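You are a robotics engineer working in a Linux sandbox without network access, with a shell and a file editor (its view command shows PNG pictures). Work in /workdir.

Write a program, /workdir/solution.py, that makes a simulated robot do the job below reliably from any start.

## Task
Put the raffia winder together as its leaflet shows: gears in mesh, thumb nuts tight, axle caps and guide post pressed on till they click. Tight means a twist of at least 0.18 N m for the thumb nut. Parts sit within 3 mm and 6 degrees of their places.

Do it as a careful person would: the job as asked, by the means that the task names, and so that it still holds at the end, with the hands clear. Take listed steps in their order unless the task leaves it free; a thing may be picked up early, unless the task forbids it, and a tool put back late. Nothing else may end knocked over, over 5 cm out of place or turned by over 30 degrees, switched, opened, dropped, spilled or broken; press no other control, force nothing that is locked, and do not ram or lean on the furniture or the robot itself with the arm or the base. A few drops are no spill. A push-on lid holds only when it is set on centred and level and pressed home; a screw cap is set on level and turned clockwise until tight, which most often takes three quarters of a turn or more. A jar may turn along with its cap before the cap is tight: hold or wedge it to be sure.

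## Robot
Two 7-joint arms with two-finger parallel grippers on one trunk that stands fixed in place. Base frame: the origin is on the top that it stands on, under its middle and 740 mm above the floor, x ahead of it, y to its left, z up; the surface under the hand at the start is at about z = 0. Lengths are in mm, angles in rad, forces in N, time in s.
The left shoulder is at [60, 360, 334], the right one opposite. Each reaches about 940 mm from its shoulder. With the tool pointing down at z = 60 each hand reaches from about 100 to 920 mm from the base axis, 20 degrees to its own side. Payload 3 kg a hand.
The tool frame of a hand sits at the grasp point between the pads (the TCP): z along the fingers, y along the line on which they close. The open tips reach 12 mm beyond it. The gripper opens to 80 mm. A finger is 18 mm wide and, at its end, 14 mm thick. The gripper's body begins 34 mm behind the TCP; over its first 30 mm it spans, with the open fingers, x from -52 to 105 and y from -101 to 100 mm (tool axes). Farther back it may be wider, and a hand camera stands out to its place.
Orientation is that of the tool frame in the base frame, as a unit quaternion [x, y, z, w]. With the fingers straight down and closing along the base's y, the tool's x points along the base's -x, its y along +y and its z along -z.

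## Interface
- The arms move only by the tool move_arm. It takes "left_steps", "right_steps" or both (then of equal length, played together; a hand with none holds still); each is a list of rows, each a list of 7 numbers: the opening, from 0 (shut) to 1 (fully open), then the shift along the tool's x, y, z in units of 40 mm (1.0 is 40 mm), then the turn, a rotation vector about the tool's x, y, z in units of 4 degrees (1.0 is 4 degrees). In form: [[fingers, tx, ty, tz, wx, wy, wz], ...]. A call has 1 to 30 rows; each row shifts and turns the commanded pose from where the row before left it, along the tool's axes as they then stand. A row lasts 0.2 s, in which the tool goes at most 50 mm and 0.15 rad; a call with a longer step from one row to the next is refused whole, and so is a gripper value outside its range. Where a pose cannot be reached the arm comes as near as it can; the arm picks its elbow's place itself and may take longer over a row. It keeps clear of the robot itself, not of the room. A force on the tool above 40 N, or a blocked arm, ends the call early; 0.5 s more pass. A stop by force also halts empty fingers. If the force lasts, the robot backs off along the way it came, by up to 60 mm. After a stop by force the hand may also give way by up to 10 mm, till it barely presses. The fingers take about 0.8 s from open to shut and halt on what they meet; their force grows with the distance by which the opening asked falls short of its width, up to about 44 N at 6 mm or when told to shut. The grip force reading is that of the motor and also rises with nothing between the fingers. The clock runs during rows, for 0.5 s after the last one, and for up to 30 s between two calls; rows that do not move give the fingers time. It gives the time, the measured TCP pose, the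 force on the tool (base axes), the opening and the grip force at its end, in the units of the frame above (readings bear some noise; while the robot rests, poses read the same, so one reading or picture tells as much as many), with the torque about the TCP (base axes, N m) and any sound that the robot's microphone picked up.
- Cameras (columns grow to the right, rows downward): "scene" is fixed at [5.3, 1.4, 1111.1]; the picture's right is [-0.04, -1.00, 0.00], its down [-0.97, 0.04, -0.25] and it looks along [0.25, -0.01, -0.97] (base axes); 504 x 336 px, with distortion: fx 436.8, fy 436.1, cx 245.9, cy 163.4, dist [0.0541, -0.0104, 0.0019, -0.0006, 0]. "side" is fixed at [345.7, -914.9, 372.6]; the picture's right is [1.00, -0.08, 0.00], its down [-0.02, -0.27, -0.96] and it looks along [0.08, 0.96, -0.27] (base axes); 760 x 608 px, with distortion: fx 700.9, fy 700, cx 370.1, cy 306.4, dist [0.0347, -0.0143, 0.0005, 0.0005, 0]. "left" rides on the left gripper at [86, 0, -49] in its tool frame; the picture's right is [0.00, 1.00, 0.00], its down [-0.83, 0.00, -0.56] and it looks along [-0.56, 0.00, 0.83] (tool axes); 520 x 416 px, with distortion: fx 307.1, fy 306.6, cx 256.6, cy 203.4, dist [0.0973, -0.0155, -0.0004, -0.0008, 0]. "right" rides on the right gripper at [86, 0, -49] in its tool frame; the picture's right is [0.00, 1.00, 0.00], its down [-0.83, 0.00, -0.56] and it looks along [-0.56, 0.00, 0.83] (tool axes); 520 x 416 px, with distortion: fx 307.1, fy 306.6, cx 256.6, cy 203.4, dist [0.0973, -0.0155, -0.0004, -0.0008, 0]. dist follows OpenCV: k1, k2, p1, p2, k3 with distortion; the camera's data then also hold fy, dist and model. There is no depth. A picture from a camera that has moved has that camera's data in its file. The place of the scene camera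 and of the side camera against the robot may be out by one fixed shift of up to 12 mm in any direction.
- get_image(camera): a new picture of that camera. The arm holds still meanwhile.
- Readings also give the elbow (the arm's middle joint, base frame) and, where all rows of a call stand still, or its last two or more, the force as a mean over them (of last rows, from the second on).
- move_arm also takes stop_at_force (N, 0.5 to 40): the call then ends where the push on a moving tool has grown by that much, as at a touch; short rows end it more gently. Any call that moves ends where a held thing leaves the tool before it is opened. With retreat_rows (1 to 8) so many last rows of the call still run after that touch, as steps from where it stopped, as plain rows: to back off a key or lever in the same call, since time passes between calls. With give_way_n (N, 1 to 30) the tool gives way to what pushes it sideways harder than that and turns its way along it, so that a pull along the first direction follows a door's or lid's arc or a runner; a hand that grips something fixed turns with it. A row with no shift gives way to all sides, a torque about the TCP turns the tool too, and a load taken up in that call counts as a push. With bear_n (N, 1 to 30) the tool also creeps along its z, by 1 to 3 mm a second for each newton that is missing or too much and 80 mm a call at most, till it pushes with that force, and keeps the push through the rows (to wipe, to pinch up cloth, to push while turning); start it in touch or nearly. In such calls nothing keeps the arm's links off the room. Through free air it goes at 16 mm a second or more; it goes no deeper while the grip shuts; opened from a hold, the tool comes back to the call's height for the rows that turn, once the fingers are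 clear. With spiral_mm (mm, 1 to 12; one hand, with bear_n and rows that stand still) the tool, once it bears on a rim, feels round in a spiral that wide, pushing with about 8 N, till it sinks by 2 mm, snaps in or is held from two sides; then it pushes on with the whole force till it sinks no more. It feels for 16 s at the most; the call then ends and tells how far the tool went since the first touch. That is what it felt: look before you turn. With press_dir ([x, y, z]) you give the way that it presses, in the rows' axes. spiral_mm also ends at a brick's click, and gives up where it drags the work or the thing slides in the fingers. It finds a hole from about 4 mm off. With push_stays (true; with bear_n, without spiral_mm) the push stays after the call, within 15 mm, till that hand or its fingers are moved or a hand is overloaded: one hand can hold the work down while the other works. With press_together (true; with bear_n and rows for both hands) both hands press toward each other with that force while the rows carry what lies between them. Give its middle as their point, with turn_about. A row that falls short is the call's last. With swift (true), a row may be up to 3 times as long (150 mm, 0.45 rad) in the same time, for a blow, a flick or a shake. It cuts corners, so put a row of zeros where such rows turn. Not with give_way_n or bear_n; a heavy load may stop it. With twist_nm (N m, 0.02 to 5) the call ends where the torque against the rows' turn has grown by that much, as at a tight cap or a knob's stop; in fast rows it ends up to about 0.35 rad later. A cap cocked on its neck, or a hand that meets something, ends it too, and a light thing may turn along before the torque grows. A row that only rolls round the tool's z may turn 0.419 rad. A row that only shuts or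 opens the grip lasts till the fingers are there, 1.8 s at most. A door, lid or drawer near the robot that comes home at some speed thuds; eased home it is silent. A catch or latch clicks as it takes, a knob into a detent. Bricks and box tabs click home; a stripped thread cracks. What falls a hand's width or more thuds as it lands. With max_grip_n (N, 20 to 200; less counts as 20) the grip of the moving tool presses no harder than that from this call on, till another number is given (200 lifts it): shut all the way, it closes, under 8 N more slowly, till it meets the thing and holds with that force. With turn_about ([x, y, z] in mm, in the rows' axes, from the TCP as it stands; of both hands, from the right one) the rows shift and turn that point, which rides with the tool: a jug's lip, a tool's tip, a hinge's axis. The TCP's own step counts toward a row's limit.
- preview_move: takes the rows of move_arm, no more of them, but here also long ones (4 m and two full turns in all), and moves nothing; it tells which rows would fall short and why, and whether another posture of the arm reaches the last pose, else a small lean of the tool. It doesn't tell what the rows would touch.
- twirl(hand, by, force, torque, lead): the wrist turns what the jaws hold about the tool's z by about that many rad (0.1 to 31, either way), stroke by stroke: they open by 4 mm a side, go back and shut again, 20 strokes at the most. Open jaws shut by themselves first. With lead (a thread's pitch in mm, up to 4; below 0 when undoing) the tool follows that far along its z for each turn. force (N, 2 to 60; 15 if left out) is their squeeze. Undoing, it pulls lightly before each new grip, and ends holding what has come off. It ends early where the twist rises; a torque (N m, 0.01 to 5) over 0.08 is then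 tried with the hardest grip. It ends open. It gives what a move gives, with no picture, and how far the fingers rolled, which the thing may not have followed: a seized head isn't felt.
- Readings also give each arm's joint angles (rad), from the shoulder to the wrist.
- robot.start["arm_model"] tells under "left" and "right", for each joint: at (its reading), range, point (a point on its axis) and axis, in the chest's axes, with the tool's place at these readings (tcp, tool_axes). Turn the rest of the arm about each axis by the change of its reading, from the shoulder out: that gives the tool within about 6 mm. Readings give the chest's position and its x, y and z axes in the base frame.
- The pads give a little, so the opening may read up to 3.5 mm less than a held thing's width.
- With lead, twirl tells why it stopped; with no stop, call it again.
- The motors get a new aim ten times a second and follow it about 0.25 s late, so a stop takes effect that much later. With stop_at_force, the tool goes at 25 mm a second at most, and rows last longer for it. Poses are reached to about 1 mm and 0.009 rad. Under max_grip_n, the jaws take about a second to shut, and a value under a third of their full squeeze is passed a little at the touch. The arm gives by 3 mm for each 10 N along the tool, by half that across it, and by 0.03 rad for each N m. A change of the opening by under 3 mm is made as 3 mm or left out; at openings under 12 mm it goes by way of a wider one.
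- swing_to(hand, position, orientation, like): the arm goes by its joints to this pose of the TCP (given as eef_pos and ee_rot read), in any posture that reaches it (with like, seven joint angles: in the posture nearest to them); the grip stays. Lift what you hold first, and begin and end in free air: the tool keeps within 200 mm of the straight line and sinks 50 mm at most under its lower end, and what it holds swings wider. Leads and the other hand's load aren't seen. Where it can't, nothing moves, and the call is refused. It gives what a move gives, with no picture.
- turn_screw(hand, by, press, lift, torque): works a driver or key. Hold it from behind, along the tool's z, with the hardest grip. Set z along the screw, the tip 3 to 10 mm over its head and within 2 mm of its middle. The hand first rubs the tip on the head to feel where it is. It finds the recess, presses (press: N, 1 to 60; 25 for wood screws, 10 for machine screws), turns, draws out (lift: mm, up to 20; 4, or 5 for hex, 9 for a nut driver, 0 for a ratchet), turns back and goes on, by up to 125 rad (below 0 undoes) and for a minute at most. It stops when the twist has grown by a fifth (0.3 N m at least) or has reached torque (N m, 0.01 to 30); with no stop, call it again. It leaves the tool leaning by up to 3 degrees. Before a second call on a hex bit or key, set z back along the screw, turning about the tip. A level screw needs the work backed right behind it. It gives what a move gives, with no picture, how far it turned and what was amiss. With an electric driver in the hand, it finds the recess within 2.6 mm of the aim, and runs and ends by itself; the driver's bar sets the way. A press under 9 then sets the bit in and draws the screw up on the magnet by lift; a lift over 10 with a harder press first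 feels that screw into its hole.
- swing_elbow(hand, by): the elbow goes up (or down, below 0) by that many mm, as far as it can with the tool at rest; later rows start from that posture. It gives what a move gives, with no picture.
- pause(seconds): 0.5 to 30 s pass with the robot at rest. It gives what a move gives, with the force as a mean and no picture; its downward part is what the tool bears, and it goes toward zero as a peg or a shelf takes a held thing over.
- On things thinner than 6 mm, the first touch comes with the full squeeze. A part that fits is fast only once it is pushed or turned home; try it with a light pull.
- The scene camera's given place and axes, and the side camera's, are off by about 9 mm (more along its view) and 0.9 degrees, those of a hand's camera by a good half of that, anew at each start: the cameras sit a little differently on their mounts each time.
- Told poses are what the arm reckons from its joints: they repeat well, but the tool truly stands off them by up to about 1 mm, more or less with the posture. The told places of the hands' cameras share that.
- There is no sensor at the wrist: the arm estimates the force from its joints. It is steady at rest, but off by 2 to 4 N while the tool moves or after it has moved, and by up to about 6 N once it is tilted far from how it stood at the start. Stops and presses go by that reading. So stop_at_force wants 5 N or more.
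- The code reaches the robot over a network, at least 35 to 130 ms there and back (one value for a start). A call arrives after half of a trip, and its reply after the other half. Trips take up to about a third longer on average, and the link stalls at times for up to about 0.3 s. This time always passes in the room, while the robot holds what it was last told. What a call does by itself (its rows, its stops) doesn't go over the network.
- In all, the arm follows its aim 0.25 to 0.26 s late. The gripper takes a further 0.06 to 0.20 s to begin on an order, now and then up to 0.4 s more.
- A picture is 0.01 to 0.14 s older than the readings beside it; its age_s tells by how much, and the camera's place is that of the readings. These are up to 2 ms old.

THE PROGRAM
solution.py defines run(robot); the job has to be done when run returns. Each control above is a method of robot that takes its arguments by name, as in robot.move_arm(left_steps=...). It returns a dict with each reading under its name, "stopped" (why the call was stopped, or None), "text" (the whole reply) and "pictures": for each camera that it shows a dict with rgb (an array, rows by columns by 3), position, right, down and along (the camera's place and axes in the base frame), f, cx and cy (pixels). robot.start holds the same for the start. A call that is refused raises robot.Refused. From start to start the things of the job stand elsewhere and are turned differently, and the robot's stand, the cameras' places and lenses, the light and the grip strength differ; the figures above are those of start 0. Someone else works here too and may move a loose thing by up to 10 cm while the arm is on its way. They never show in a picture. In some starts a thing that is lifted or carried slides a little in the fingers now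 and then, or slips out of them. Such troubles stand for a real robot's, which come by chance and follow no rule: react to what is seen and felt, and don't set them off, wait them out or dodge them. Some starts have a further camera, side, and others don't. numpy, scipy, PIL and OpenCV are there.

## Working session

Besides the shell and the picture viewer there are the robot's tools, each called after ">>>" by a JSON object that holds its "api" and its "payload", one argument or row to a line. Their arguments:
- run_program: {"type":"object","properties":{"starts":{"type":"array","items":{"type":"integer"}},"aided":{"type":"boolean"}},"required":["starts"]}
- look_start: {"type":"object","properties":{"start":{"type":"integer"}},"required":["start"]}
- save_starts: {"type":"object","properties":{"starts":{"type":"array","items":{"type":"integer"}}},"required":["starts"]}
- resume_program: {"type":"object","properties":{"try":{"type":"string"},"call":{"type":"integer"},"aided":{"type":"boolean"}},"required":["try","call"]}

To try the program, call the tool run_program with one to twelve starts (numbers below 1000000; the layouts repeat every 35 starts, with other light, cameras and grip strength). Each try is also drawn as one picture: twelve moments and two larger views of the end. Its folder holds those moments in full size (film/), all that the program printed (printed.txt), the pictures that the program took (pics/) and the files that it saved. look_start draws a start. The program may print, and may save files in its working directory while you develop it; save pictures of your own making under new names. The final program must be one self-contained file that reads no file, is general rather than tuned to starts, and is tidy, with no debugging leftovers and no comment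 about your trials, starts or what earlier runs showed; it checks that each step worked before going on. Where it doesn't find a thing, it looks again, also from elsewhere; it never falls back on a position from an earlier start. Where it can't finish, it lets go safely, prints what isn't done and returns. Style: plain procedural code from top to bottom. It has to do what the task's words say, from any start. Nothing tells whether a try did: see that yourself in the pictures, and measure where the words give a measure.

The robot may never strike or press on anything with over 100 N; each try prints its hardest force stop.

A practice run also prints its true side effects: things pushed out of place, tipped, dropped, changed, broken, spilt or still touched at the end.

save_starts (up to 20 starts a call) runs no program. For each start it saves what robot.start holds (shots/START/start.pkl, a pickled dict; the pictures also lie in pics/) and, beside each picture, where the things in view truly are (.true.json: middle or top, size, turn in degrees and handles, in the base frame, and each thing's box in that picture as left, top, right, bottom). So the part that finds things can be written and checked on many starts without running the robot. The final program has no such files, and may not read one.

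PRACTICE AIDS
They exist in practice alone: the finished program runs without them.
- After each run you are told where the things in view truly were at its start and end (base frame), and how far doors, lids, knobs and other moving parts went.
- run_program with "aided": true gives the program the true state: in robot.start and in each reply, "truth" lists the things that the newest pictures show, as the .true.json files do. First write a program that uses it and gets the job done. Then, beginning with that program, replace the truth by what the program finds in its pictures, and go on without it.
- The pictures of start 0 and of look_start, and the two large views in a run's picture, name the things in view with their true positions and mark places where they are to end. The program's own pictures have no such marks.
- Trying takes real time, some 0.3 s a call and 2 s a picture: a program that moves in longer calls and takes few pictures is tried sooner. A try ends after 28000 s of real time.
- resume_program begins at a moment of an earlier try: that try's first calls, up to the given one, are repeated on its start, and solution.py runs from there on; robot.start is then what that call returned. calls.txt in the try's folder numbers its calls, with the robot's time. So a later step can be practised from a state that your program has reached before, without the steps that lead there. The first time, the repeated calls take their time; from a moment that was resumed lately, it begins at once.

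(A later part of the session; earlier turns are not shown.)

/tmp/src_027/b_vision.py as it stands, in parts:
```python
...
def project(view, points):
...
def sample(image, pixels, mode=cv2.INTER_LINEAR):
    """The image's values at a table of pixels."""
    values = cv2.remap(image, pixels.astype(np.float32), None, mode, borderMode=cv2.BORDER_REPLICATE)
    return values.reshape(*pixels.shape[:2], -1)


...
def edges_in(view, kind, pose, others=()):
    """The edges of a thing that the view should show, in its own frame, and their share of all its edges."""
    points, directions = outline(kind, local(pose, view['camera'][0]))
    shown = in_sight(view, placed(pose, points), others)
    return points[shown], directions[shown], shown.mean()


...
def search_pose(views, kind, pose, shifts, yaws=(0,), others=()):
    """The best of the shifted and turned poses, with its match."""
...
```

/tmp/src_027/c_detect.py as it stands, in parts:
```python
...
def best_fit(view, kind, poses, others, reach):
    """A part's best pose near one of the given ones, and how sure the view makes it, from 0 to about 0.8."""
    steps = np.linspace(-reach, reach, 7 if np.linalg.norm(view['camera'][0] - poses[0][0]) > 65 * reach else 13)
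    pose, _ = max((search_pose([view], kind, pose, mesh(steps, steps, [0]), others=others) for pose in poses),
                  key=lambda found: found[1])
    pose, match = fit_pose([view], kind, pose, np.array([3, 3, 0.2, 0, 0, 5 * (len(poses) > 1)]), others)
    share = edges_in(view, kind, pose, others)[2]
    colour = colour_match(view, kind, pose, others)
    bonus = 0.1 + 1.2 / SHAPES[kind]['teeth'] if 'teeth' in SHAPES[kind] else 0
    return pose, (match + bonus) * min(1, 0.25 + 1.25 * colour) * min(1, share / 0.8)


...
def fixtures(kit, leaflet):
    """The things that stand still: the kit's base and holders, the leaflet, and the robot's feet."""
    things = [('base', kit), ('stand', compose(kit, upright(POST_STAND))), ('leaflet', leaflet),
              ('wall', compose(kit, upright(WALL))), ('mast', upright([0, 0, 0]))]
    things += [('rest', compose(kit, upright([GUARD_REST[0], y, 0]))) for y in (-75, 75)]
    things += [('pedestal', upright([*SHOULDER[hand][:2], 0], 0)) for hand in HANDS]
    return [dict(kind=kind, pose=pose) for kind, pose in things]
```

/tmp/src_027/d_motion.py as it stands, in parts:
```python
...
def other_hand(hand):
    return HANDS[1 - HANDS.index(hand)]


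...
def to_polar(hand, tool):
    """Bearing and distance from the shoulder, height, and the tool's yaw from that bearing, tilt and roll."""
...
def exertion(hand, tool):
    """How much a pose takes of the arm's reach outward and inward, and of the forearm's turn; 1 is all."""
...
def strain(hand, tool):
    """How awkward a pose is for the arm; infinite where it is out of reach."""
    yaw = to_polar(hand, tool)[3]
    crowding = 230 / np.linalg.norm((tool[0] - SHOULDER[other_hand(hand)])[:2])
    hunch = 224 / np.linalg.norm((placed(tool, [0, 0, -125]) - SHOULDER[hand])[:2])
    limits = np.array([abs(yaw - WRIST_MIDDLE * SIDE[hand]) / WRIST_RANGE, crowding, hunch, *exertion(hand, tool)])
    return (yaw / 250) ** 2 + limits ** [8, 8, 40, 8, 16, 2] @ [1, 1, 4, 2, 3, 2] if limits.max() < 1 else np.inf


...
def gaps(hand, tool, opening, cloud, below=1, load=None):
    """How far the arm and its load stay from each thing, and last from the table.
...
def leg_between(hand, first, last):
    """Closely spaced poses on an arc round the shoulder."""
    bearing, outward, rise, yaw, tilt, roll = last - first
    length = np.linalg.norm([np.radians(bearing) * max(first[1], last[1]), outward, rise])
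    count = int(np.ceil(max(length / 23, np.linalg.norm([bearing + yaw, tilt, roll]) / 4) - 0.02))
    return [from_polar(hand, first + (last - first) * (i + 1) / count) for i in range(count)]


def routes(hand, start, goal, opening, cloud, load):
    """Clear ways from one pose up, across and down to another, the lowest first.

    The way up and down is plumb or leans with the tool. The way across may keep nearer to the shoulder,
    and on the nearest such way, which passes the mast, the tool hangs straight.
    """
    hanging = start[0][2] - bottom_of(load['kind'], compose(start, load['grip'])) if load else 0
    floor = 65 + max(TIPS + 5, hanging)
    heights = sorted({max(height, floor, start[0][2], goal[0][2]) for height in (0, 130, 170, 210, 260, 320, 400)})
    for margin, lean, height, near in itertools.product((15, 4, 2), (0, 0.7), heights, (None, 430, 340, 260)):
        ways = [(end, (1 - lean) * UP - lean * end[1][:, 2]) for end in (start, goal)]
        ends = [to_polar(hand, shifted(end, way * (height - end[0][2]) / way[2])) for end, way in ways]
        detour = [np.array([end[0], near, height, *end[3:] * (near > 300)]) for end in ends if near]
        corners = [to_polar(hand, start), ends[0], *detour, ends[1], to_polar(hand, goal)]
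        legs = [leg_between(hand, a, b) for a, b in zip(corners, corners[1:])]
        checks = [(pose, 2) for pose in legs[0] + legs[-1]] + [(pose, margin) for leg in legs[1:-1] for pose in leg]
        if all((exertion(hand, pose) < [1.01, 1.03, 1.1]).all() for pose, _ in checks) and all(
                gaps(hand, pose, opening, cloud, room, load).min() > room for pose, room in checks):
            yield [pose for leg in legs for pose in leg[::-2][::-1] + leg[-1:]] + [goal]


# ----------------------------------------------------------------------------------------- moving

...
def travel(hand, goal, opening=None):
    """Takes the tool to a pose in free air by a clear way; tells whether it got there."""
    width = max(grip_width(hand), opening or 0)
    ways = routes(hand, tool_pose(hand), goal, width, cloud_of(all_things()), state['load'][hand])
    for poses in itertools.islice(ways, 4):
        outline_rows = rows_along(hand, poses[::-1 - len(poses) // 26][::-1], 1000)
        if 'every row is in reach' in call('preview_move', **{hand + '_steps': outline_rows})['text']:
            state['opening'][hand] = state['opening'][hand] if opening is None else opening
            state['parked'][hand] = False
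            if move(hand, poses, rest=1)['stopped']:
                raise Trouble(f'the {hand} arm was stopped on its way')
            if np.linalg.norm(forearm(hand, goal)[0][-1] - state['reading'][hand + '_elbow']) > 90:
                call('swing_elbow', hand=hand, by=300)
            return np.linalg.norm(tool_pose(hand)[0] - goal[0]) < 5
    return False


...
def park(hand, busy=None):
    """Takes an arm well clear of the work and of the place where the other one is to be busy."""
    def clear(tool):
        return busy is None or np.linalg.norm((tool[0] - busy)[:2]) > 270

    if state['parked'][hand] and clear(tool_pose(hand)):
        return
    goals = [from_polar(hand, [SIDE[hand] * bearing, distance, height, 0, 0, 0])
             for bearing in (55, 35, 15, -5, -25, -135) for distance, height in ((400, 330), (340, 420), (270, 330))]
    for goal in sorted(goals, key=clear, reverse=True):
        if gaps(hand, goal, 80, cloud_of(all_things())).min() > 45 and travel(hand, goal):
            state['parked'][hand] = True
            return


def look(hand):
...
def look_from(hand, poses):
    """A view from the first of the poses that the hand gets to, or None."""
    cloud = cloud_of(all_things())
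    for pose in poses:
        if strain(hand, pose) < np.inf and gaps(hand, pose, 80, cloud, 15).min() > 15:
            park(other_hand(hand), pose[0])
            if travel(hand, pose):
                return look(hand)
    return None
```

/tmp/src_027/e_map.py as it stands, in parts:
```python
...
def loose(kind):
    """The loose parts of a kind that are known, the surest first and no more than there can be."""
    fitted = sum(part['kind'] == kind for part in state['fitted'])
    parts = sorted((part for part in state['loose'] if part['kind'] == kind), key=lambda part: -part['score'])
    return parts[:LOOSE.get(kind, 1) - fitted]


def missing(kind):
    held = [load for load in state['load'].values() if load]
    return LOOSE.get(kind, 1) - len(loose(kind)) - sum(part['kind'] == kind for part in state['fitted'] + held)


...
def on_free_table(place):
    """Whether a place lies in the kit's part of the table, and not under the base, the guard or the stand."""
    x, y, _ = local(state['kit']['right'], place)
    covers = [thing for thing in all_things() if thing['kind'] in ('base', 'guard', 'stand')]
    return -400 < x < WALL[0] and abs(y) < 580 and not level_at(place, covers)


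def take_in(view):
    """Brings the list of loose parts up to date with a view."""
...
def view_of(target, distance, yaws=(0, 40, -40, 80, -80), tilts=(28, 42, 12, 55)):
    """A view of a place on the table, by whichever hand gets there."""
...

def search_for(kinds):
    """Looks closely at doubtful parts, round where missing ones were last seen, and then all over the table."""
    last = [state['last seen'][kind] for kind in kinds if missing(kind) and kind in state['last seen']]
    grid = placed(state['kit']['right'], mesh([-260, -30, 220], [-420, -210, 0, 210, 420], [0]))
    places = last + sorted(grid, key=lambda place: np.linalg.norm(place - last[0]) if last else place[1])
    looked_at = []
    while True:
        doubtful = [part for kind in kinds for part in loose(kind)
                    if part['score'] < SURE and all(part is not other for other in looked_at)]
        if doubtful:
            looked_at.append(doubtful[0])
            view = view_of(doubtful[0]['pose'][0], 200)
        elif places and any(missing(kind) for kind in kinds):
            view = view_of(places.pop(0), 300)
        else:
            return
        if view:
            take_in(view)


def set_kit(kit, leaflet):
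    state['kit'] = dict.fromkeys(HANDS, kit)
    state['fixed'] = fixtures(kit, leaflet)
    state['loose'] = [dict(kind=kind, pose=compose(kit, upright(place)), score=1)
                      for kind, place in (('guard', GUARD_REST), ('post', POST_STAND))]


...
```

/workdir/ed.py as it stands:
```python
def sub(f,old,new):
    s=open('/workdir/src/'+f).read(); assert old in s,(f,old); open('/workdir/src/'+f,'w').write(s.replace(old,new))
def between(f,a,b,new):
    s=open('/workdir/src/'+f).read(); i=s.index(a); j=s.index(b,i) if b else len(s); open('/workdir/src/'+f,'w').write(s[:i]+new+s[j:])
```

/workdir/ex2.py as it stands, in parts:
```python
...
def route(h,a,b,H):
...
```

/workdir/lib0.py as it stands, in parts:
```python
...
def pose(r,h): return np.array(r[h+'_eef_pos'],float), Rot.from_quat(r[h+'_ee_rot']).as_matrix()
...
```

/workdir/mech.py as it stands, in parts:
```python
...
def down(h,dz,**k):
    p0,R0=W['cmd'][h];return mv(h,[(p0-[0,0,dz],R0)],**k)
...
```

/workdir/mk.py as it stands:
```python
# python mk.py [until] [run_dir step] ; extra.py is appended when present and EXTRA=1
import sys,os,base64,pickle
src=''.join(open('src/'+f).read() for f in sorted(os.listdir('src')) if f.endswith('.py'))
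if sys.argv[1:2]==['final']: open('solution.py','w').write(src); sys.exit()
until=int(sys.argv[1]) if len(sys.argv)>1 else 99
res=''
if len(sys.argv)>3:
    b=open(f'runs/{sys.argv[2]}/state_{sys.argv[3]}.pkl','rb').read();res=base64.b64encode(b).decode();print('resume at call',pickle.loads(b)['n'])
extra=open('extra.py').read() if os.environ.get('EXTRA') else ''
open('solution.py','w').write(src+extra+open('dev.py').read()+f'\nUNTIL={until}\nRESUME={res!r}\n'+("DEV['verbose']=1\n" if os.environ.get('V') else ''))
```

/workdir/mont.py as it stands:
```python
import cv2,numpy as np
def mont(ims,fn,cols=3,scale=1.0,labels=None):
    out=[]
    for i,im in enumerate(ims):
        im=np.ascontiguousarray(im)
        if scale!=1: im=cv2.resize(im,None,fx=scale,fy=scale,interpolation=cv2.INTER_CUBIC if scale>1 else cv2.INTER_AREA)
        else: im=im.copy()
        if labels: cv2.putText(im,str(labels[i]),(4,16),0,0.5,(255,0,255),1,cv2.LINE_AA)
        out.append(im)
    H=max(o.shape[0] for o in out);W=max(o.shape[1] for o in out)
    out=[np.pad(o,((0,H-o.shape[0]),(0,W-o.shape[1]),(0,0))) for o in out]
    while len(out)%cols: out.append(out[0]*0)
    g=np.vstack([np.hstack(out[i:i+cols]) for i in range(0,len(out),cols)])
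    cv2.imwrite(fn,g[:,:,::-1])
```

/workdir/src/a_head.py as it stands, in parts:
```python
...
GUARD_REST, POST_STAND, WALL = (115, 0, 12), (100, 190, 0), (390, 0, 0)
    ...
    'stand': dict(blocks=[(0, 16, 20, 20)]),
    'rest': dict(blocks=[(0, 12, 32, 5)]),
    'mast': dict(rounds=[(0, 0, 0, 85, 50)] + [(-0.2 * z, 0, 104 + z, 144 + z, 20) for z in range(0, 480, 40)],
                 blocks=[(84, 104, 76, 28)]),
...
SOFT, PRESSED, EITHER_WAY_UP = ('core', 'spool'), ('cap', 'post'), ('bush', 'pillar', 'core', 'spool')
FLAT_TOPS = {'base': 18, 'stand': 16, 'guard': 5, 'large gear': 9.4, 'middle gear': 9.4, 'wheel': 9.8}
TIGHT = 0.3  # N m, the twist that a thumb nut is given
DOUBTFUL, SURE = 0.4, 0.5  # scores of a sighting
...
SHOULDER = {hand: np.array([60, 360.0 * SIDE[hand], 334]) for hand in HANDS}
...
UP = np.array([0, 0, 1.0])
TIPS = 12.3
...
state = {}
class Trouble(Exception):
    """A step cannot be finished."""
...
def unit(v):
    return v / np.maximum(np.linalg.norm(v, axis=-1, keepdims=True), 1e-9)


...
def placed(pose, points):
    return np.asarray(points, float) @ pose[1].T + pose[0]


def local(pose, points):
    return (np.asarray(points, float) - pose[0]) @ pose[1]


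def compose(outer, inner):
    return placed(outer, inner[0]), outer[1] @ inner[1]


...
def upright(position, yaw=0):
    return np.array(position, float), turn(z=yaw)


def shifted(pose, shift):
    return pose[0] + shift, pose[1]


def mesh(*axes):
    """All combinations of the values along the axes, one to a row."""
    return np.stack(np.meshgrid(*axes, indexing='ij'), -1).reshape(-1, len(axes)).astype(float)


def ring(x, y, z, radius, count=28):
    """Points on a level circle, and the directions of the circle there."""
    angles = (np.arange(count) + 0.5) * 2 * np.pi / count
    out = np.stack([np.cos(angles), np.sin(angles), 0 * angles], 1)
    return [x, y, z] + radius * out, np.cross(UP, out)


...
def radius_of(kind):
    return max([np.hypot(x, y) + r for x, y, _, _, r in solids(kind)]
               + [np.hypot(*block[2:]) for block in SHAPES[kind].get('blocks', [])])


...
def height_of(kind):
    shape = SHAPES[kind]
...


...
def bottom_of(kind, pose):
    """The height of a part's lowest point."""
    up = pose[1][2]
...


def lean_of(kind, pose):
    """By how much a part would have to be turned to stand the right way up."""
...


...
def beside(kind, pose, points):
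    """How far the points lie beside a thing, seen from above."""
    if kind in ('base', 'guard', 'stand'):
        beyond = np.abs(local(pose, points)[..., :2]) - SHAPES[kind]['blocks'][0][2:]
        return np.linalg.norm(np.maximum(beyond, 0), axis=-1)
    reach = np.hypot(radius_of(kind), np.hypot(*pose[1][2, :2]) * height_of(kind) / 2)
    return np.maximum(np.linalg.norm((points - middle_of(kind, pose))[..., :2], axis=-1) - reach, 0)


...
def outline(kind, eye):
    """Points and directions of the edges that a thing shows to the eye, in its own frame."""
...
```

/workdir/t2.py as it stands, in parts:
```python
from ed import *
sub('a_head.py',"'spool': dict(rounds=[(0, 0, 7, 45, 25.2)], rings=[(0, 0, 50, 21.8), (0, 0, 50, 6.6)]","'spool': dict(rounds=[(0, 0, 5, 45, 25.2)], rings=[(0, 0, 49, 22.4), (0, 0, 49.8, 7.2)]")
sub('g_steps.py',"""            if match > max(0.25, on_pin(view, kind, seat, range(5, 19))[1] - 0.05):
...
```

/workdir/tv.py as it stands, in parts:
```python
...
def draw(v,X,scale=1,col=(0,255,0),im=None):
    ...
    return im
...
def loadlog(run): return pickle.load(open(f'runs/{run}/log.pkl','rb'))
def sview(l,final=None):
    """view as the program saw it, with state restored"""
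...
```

View /tmp/a.png

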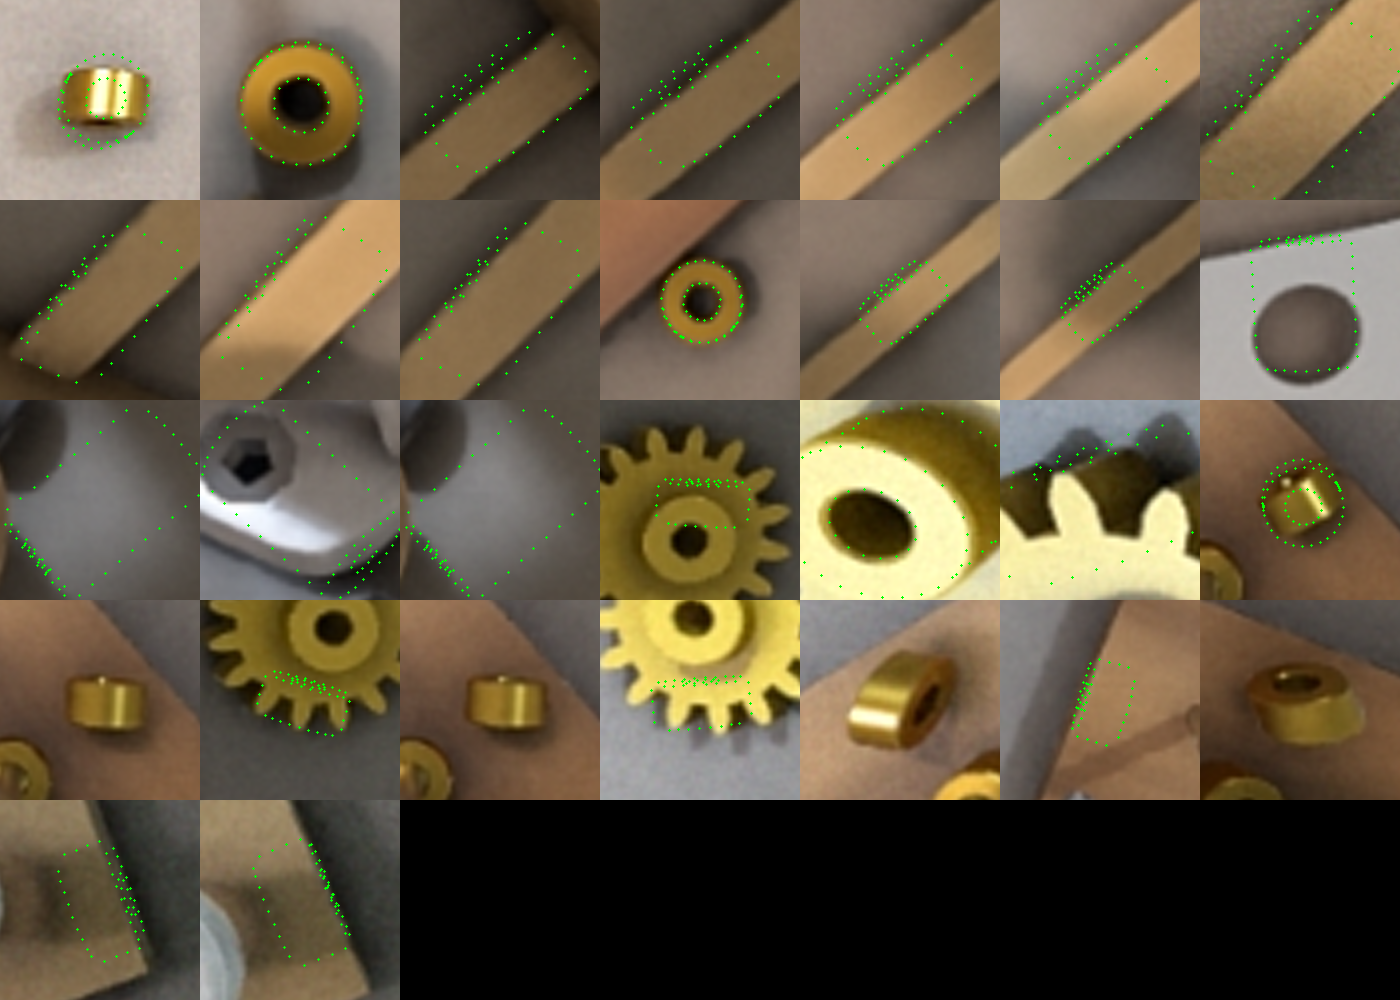

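```bash
cd /workdir; export OMP_NUM_THREADS=1 OPENBLAS_NUM_THREADS=1; python - <<'E'
from tv import *
ims=[]
for l in loadlog('027_start0'):
    if l['name'].split()[0] in('192','219'):
        v=sview(l); im=v['rgb'].copy()
        for f in state['fixed']:
            if f['kind']=='rest': im=draw(v,placed(f['pose'],outline('rest',local(f['pose'],v['camera'][0]))[0]),1,im=im)
        k=state['kit'][l['hand']]
        ims.append(im)
cv2.imwrite('/tmp/a.png',np.hstack(ims)[...,::-1])
E
```

```text
(no output)
```

View /tmp/a.png

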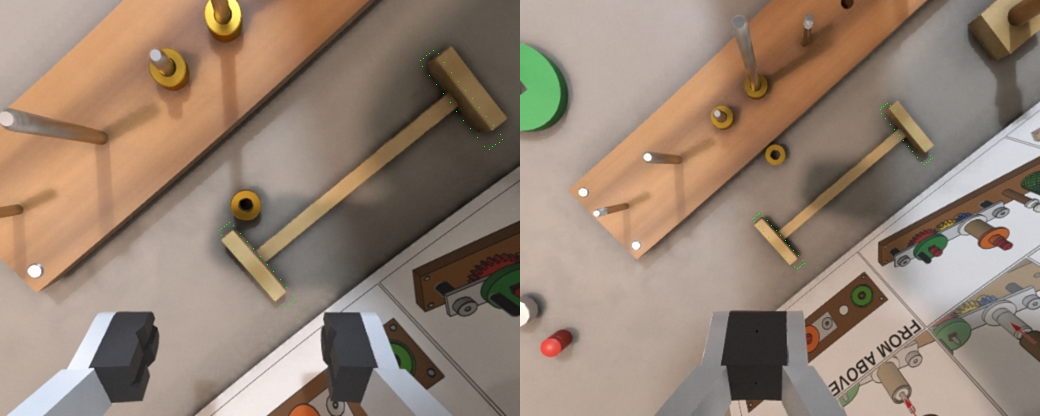

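```bash
cd /workdir; export OMP_NUM_THREADS=1 OPENBLAS_NUM_THREADS=1; python - <<'E'
from tv import *
ims=[]
for l in loadlog('027_start0'):
    if l['name'].split()[0] in('192','219','209','199'):
        v=sview(l); k=state['kit'][l['hand']]
        for z in (12,3):
            xs,ys=np.arange(-40,40,.25),np.arange(-100,100,.25)
            P=placed(k,mesh(xs,ys,[z])+[115,0,0]).reshape(len(xs),len(ys),3)
            im=sample(v['rgb'],project(v,P)).copy()
            for y in (-85,-75,75,85): im[::3,int((y+100)*4)]=(0,255,0)
            for x in (-26,-4,4,26): im[int((x+40)*4),::3]=(0,255,0)
            ims.append(im)
cv2.imwrite('/tmp/a.png',cv2.resize(np.vstack([np.hstack(ims[i:i+2]) for i in range(0,len(ims),2)]),None,fx=.75,fy=.75,interpolation=cv2.INTER_AREA)[...,::-1])
E
```

```text
(no output)
```

View /tmp/a.png

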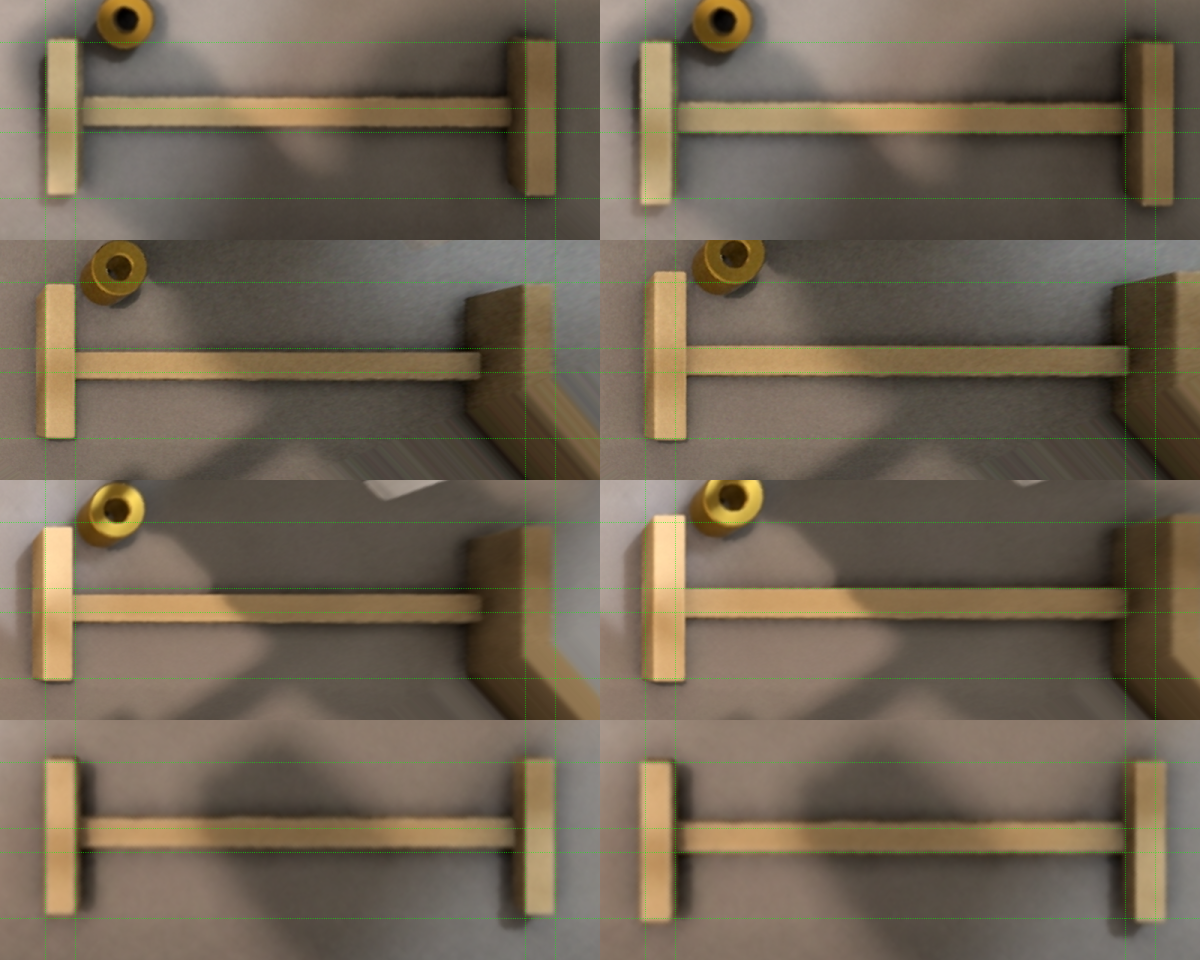

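```bash
cd /workdir; export OMP_NUM_THREADS=1 OPENBLAS_NUM_THREADS=1; python - <<'E'
from ed import *
sub('a_head.py',"""    'rest': dict(blocks=[(0, 12, 32, 5)]),
""","""    'rest': dict(blocks=[(0, 12, 26, 5)]),
    'tie': dict(blocks=[(0, 4, 5, 75)]),
""")
sub('c_detect.py',"""    things += [('rest', compose(kit, upright([GUARD_REST[0], y, 0]))) for y in (-75, 75)]""",
"""    things += [('rest' if y else 'tie', compose(kit, upright([GUARD_REST[0], y, 0]))) for y in (-80, 0, 80)]""")
sub('a_head.py',"""FLAT_TOPS = {'base': 18, 'stand': 16, 'guard': 5, 'large gear': 9.4, 'middle gear': 9.4, 'wheel': 9.8}""",
"""FLAT_TOPS = {'base': 18, 'guard': 5, 'large gear': 9.4, 'wheel': 9.8}""")
sub('e_map.py','''    """Whether a place lies in the kit's part of the table, and not under the base, the guard or the stand."""''','''    """Whether a place lies in the kit's part of the table, and not under the base or the guard."""''')
sub('e_map.py',"""in ('base', 'guard', 'stand')]""","""in ('base', 'guard')]""")
sub('a_head.py',"""    if kind in ('base', 'guard', 'stand'):""","""    if kind in ('base', 'guard'):""")
sub('c_detect.py',"""    share = edges_in(view, kind, pose, others)[2]
    colour =""","""    if lean_of(kind, pose) % 180 > 10:
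        match = min(match, 2 * (match - search_pose([view], kind, pose, ring(0, 0, 0, 9)[0], others=others)[1]))
    share = edges_in(view, kind, pose, others)[2]
    colour =""")
sub('c_detect.py','''    """A part's best pose near one of the given ones, and how sure the view makes it, from 0 to about 0.8."""''','''    """A part's best pose near one of the given ones, and how sure the view makes it, from 0 to about 0.8.

    The outline of a part on its side must not fit as well a little way off, as it would along any straight edge.
    """''')
sub('c_detect.py',"if lean_of(kind, pose) % 180 > 10:","if abs(pose[1][2, 2]) < 0.98:")
E
grep -n "'stand'" src/*.py; python evf.py 027_start0 027_start9
```

```text
src/a_head.py:33:    'stand': dict(blocks=[(0, 16, 20, 20)]),
src/c_detect.py:185:    things = [('base', kit), ('stand', compose(kit, upright(POST_STAND))), ('leaflet', leaflet),
start0 114 bush WRONG(90->0 0.56 d290) 0.8s
start0 117 bush ok(90 0.69 d144 e0.9) 0.4s
start0 120 bush ok(90 0.64 d148 e0.4) 0.4s
start0 130 bush WRONG(90->0 0.54 d284) 0.8s
start0 133 bush ok(90 0.71 d178 e0.6) 0.4s
start0 137 bush ok(90 0.79 d121 e1.3) 1.3s
start0 192 bush FALSE([467.   8.   5.] 0 0.87 d195) 1.5s
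start0 219 bush FALSE([437.  40.   5.] 0 0.82 d292) 1.5s
start0 312 pillar MISS(90 d296) 5.6s
start0 315 pillar ok(90 0.44 d198 e1.8) 2.5s
start0 318 pillar MISS(90 d202) 3.3s
start0 321 pillar ok(90 0.54 d208 e1.4) 2.3s
start0 348 pillar FALSE([115. 236.   9.] 90 0.48 d200) MISS(90 d203) 5.7s
start9 138 bush WRONG(90->0 0.54 d292) 1.0s
start9 141 bush ok(90 0.57 d157 e1.1) 0.5s
start9 152 bush ok(90 0.60 d140 e1.1) 1.1s
start9 163 bush ok(90 0.66 d156 e1.4) 1.3s
start9 170 bush MISS(90 d283) 0.9s
start9 173 bush MISS(90 d283) 0.9s
start9 178 bush MISS(90 d348) 0.3s
start9 183 bush MISS(90 d357) 2.3s
```

```bash
cd /workdir; export OMP_NUM_THREADS=1 OPENBLAS_NUM_THREADS=1; python - <<'E'
from ed import *
sub('c_detect.py',"""        match = min(match, 2 * (match - search_pose([view], kind, pose, ring(0, 0, 0, 9)[0], others=others)[1]))
""","""        farther = ring(0, 0, 0, max(height_of(kind), 1.5 * radius_of(kind)), 120)[0]
        match = min(match, 2.5 * (match - search_pose([view], kind, pose, farther, others=others)[1]))
""")
E
python evf.py 027_start0 027_start9
```

```text
start0 114 bush WRONG(90->0 0.56 d290) 0.8s
start0 117 bush ok(90 0.69 d144 e0.9) 0.4s
start0 120 bush ok(90 0.64 d148 e0.4) 0.4s
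start0 130 bush ok(90 0.55 d280 e0.3) 0.6s
start0 133 bush ok(90 0.71 d178 e0.6) 0.5s
start0 137 bush ok(90 0.79 d121 e1.3) 1.2s
start0 192 bush FALSE([467.   8.   5.] 0 0.87 d195) 1.8s
start0 219 bush FALSE([437.  40.   5.] 0 0.82 d292) 1.3s
start0 312 pillar FALSE([313. 310.  14.] 90 0.44 d338) FALSE([ 82. 266.   9.] 90 0.41 d297) MISS(90 d296) 4.4s
start0 315 pillar ok(90 0.63 d198 e1.8) 2.7s
start0 318 pillar MISS(90 d202) 3.2s
start0 321 pillar ok(90 0.59 d208 e1.4) 2.2s
start0 348 pillar FALSE([115. 236.   9.] 90 0.42 d200) MISS(90 d203) 2.9s
start9 138 bush WRONG(90->0 0.54 d292) 1.3s
start9 141 bush ok(90 0.57 d157 e1.1) 0.7s
start9 152 bush ok(90 0.60 d140 e1.1) 1.3s
start9 163 bush ok(90 0.66 d156 e1.4) 1.5s
start9 170 bush MISS(90 d283) 1.0s
start9 173 bush MISS(90 d283) 1.1s
start9 178 bush MISS(90 d348) 0.2s
start9 183 bush MISS(90 d357) 2.2s
```

View /tmp/a.png

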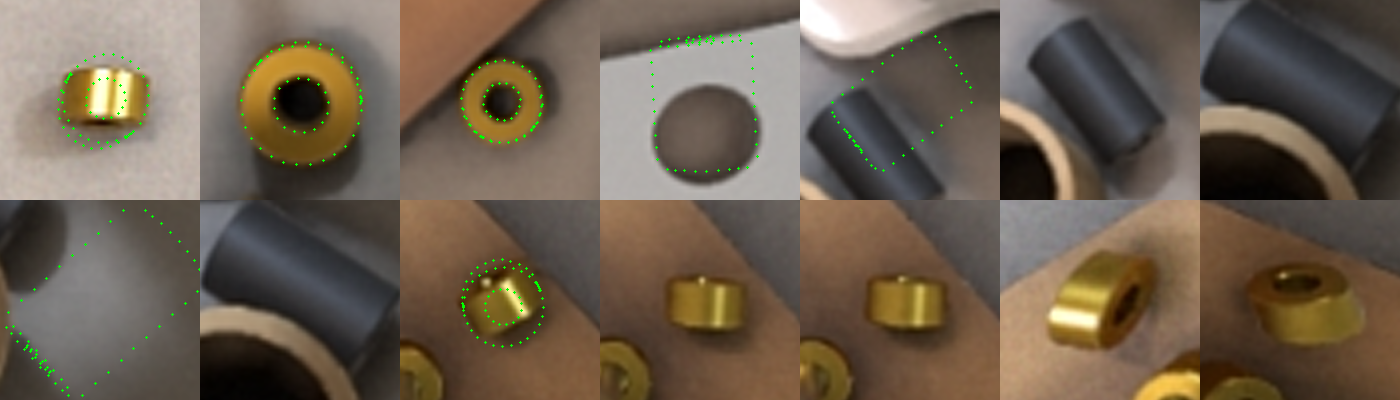

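```bash
cd /workdir; export OMP_NUM_THREADS=1 OPENBLAS_NUM_THREADS=1; python - <<'E'
from ed import *
sub('c_detect.py',"2.5 * (match - search","4 * (match - search")
# parking is a checked step; three ways up
between('d_motion.py','def routes(','# ----------------------------------------------------------------------------------------- moving','''def route(hand, start, goal, lean, height, near):
    """The legs of a way up to a height, across, perhaps nearer to the shoulder, and down.

    The way up and down leans with the tool and toward the shoulder by the two shares of lean.
    On the nearest way across, which passes the mast, the tool hangs straight.
    """
    ends = []
    for end in (start, goal):
        way = (1 - lean[0]) * UP - lean[0] * end[1][:, 2] + lean[1] * unit((SHOULDER[hand] - end[0]) * [1, 1, 0])
        ends.append(to_polar(hand, shifted(end, way * (height - end[0][2]) / way[2])))
    detour = [np.array([end[0], near, height, *end[3:] * (near > 300)]) for end in ends if near]
    corners = [to_polar(hand, start), ends[0], *detour, ends[1], to_polar(hand, goal)]
    return [leg_between(hand, a, b) for a, b in zip(corners, corners[1:])]


def routes(hand, start, goal, opening, cloud, load):
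    """Clear ways from one pose to another: the lowest one for each lean, with ever less room round them."""
    hanging = start[0][2] - bottom_of(load['kind'], compose(start, load['grip'])) if load else 0
    floor = 65 + max(TIPS + 5, hanging)
    heights = sorted({max(height, floor, start[0][2], goal[0][2]) for height in (0, 130, 170, 210, 260, 320, 400)})
    for margin, lean in itertools.product((15, 4, 2), ((0, 0), (0.7, 0), (0, 0.5))):
        for height, near in itertools.product(heights, (None, 430, 340, 260)):
            legs = route(hand, start, goal, lean, height, near)
            checks = [(pose, margin if 0 < i < len(legs) - 1 else 2) for i, leg in enumerate(legs) for pose in leg]
            if all((exertion(hand, pose) < [1.01, 1.03, 1.1]).all() for pose, _ in checks) and all(
                    gaps(hand, pose, opening, cloud, room, load).min() > room for pose, room in checks):
                yield [pose for leg in legs for pose in leg[::-2][::-1] + leg[-1:]] + [goal]
                break


''')
sub('d_motion.py',"itertools.islice(ways, 4)","itertools.islice(ways, 6)")
sub('d_motion.py',"""    crowding = 230 / np.linalg.norm((tool[0] - SHOULDER[other_hand(hand)])[:2])""","""    crowding = 240 / np.linalg.norm((placed(tool, [0, 0, -207]) - SHOULDER[other_hand(hand)])[:2])""")
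sub('d_motion.py',"""            state['parked'][hand] = True
            return
""","""            state['parked'][hand] = True
            return
    raise Trouble(f'the {hand} arm finds no way out')
""")
between('e_map.py','def search_for(','def set_kit','''def search_for(kinds):
    """Looks closely at doubtful parts, round where missing ones were last seen, and then all over the table."""
    def doubtful():
        return [part for kind in kinds for part in loose(kind) if part['score'] < SURE]

    last = [state['last seen'][kind] for kind in kinds if kind in state['last seen']]
    grid = placed(state['kit']['right'], mesh([-260, -30, 220], [-420, -210, 0, 210, 420], [0]))
    places = last + sorted(grid, key=lambda place: np.linalg.norm(place - last[0]) if last else place[1])
    while True:
        part = next((part for part in doubtful() if part.get('looks', 0) < 2), None)
        if part:
            part['looks'] = part.get('looks', 0) + 1
            view = view_of(part['pose'][0], 200, (0, 40, -40, 80, -80) if part['looks'] == 1 else (-60, 60, -30, 30))
        elif places and (doubtful() or any(missing(kind) for kind in kinds)):
            view = view_of(places.pop(0), 300)
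        else:
            return
        if view:
            take_in(view)


''')
E
python - <<'E'
s=open('/workdir/extra.py').read()
s=s.replace("if strain(hand, pose) < np.inf and","if strain(hand, pose) < 5 and")
open('/workdir/extra.py','w').write(s)
E
(python sim.py q $(seq 0 2 34) > /tmp/s0.txt &  python sim.py q $(seq 1 2 33) > /tmp/s1.txt; wait); cat /tmp/s0.txt /tmp/s1.txt | sort -n | sed 's/guard [0-5]\.[0-9] [^|]*//' | cut -c1-330
```

```text
Still running in the background as job /tmp/bash_jobs.1000/75e8fbc9c982 (pid 7617).
```

```bash
cat /tmp/bash_jobs.1000/75e8fbc9c982/stdout /tmp/bash_jobs.1000/75e8fbc9c982/stderr
```

```text
0 79s pillar via | pillar via | | core via | spool via
1 64s small gear via | | wheel via
2 88s bush via | bush 6.1 l522 y-124 -> l592 y-3 H 170 | | nut via
3 107s bush via | middle gear via | pillar via | | nut via
4 34s 
5 61s | nut via | nut via
6 61s pillar via | | nut via
7 193s bush via+pillar | large gear 1.8 l564 y58 t12 -> l418 y-12 t12 H 130 NOWAY[r191 y59 t45] NOWAY[r191 y44 t35] NOWAY[r192 y59 t53] NOWAY[r191 y74 t53] via[large gear r191 y-74 t45 > r244 y21 t45 d210] | | nut via | nut 3.6 r513 y-33 -> r545 y3 H 130 NOWAY[l433 y-73 t35] NOWAY[r329 y68 t35] NOWAY[r329 y68 t25] via[nut r330 y
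8 61s bush via+guard | middle gear via | pillar via | | nut via
9 33s 
10 93s large gear via | pillar via | | nut via | reel via
11 38s 
12 61s pillar via | | nut via
13 70s large gear via | pillar via+guard | | nut via | nut via
14 72s large gear via | | nut via
15 54s | nut via | wheel via
16 52s | nut via | reel via
17 74s pillar via | | nut via
18 54s | nut via | reel via
19 45s middle gear via | large gear via | 
20 72s | nut via | reel via
21 75s middle gear via | large gear via | | nut via
22 70s pillar via | | nut via
23 84s bush 9.1 l467 y3 -> l566 y-9 H 130 NUDGE[l576 y-41 ro4 z23] via[guard l574 y-40 > l446 y-6 d336] | middle gear via | | nut via | nut via | wheel via
24 66s bush via+core | 
25 52s large gear via | | nut via
26 44s | spool via
27 42s | core via
28 48s bush via | bush via+guard | 
29 35s 
30 48s | nut via
31 58s bush via+guard | large gear via | 
32 43s | nut via
33 55s middle gear via | | nut via
34 38s large gear via | 
```

```bash
cd /workdir; python mk.py; cp -r src /tmp/src_028; python -c "import ast;ast.parse(open('solution.py').read())"; grep -c DROP solution.py
```

```text
0
```

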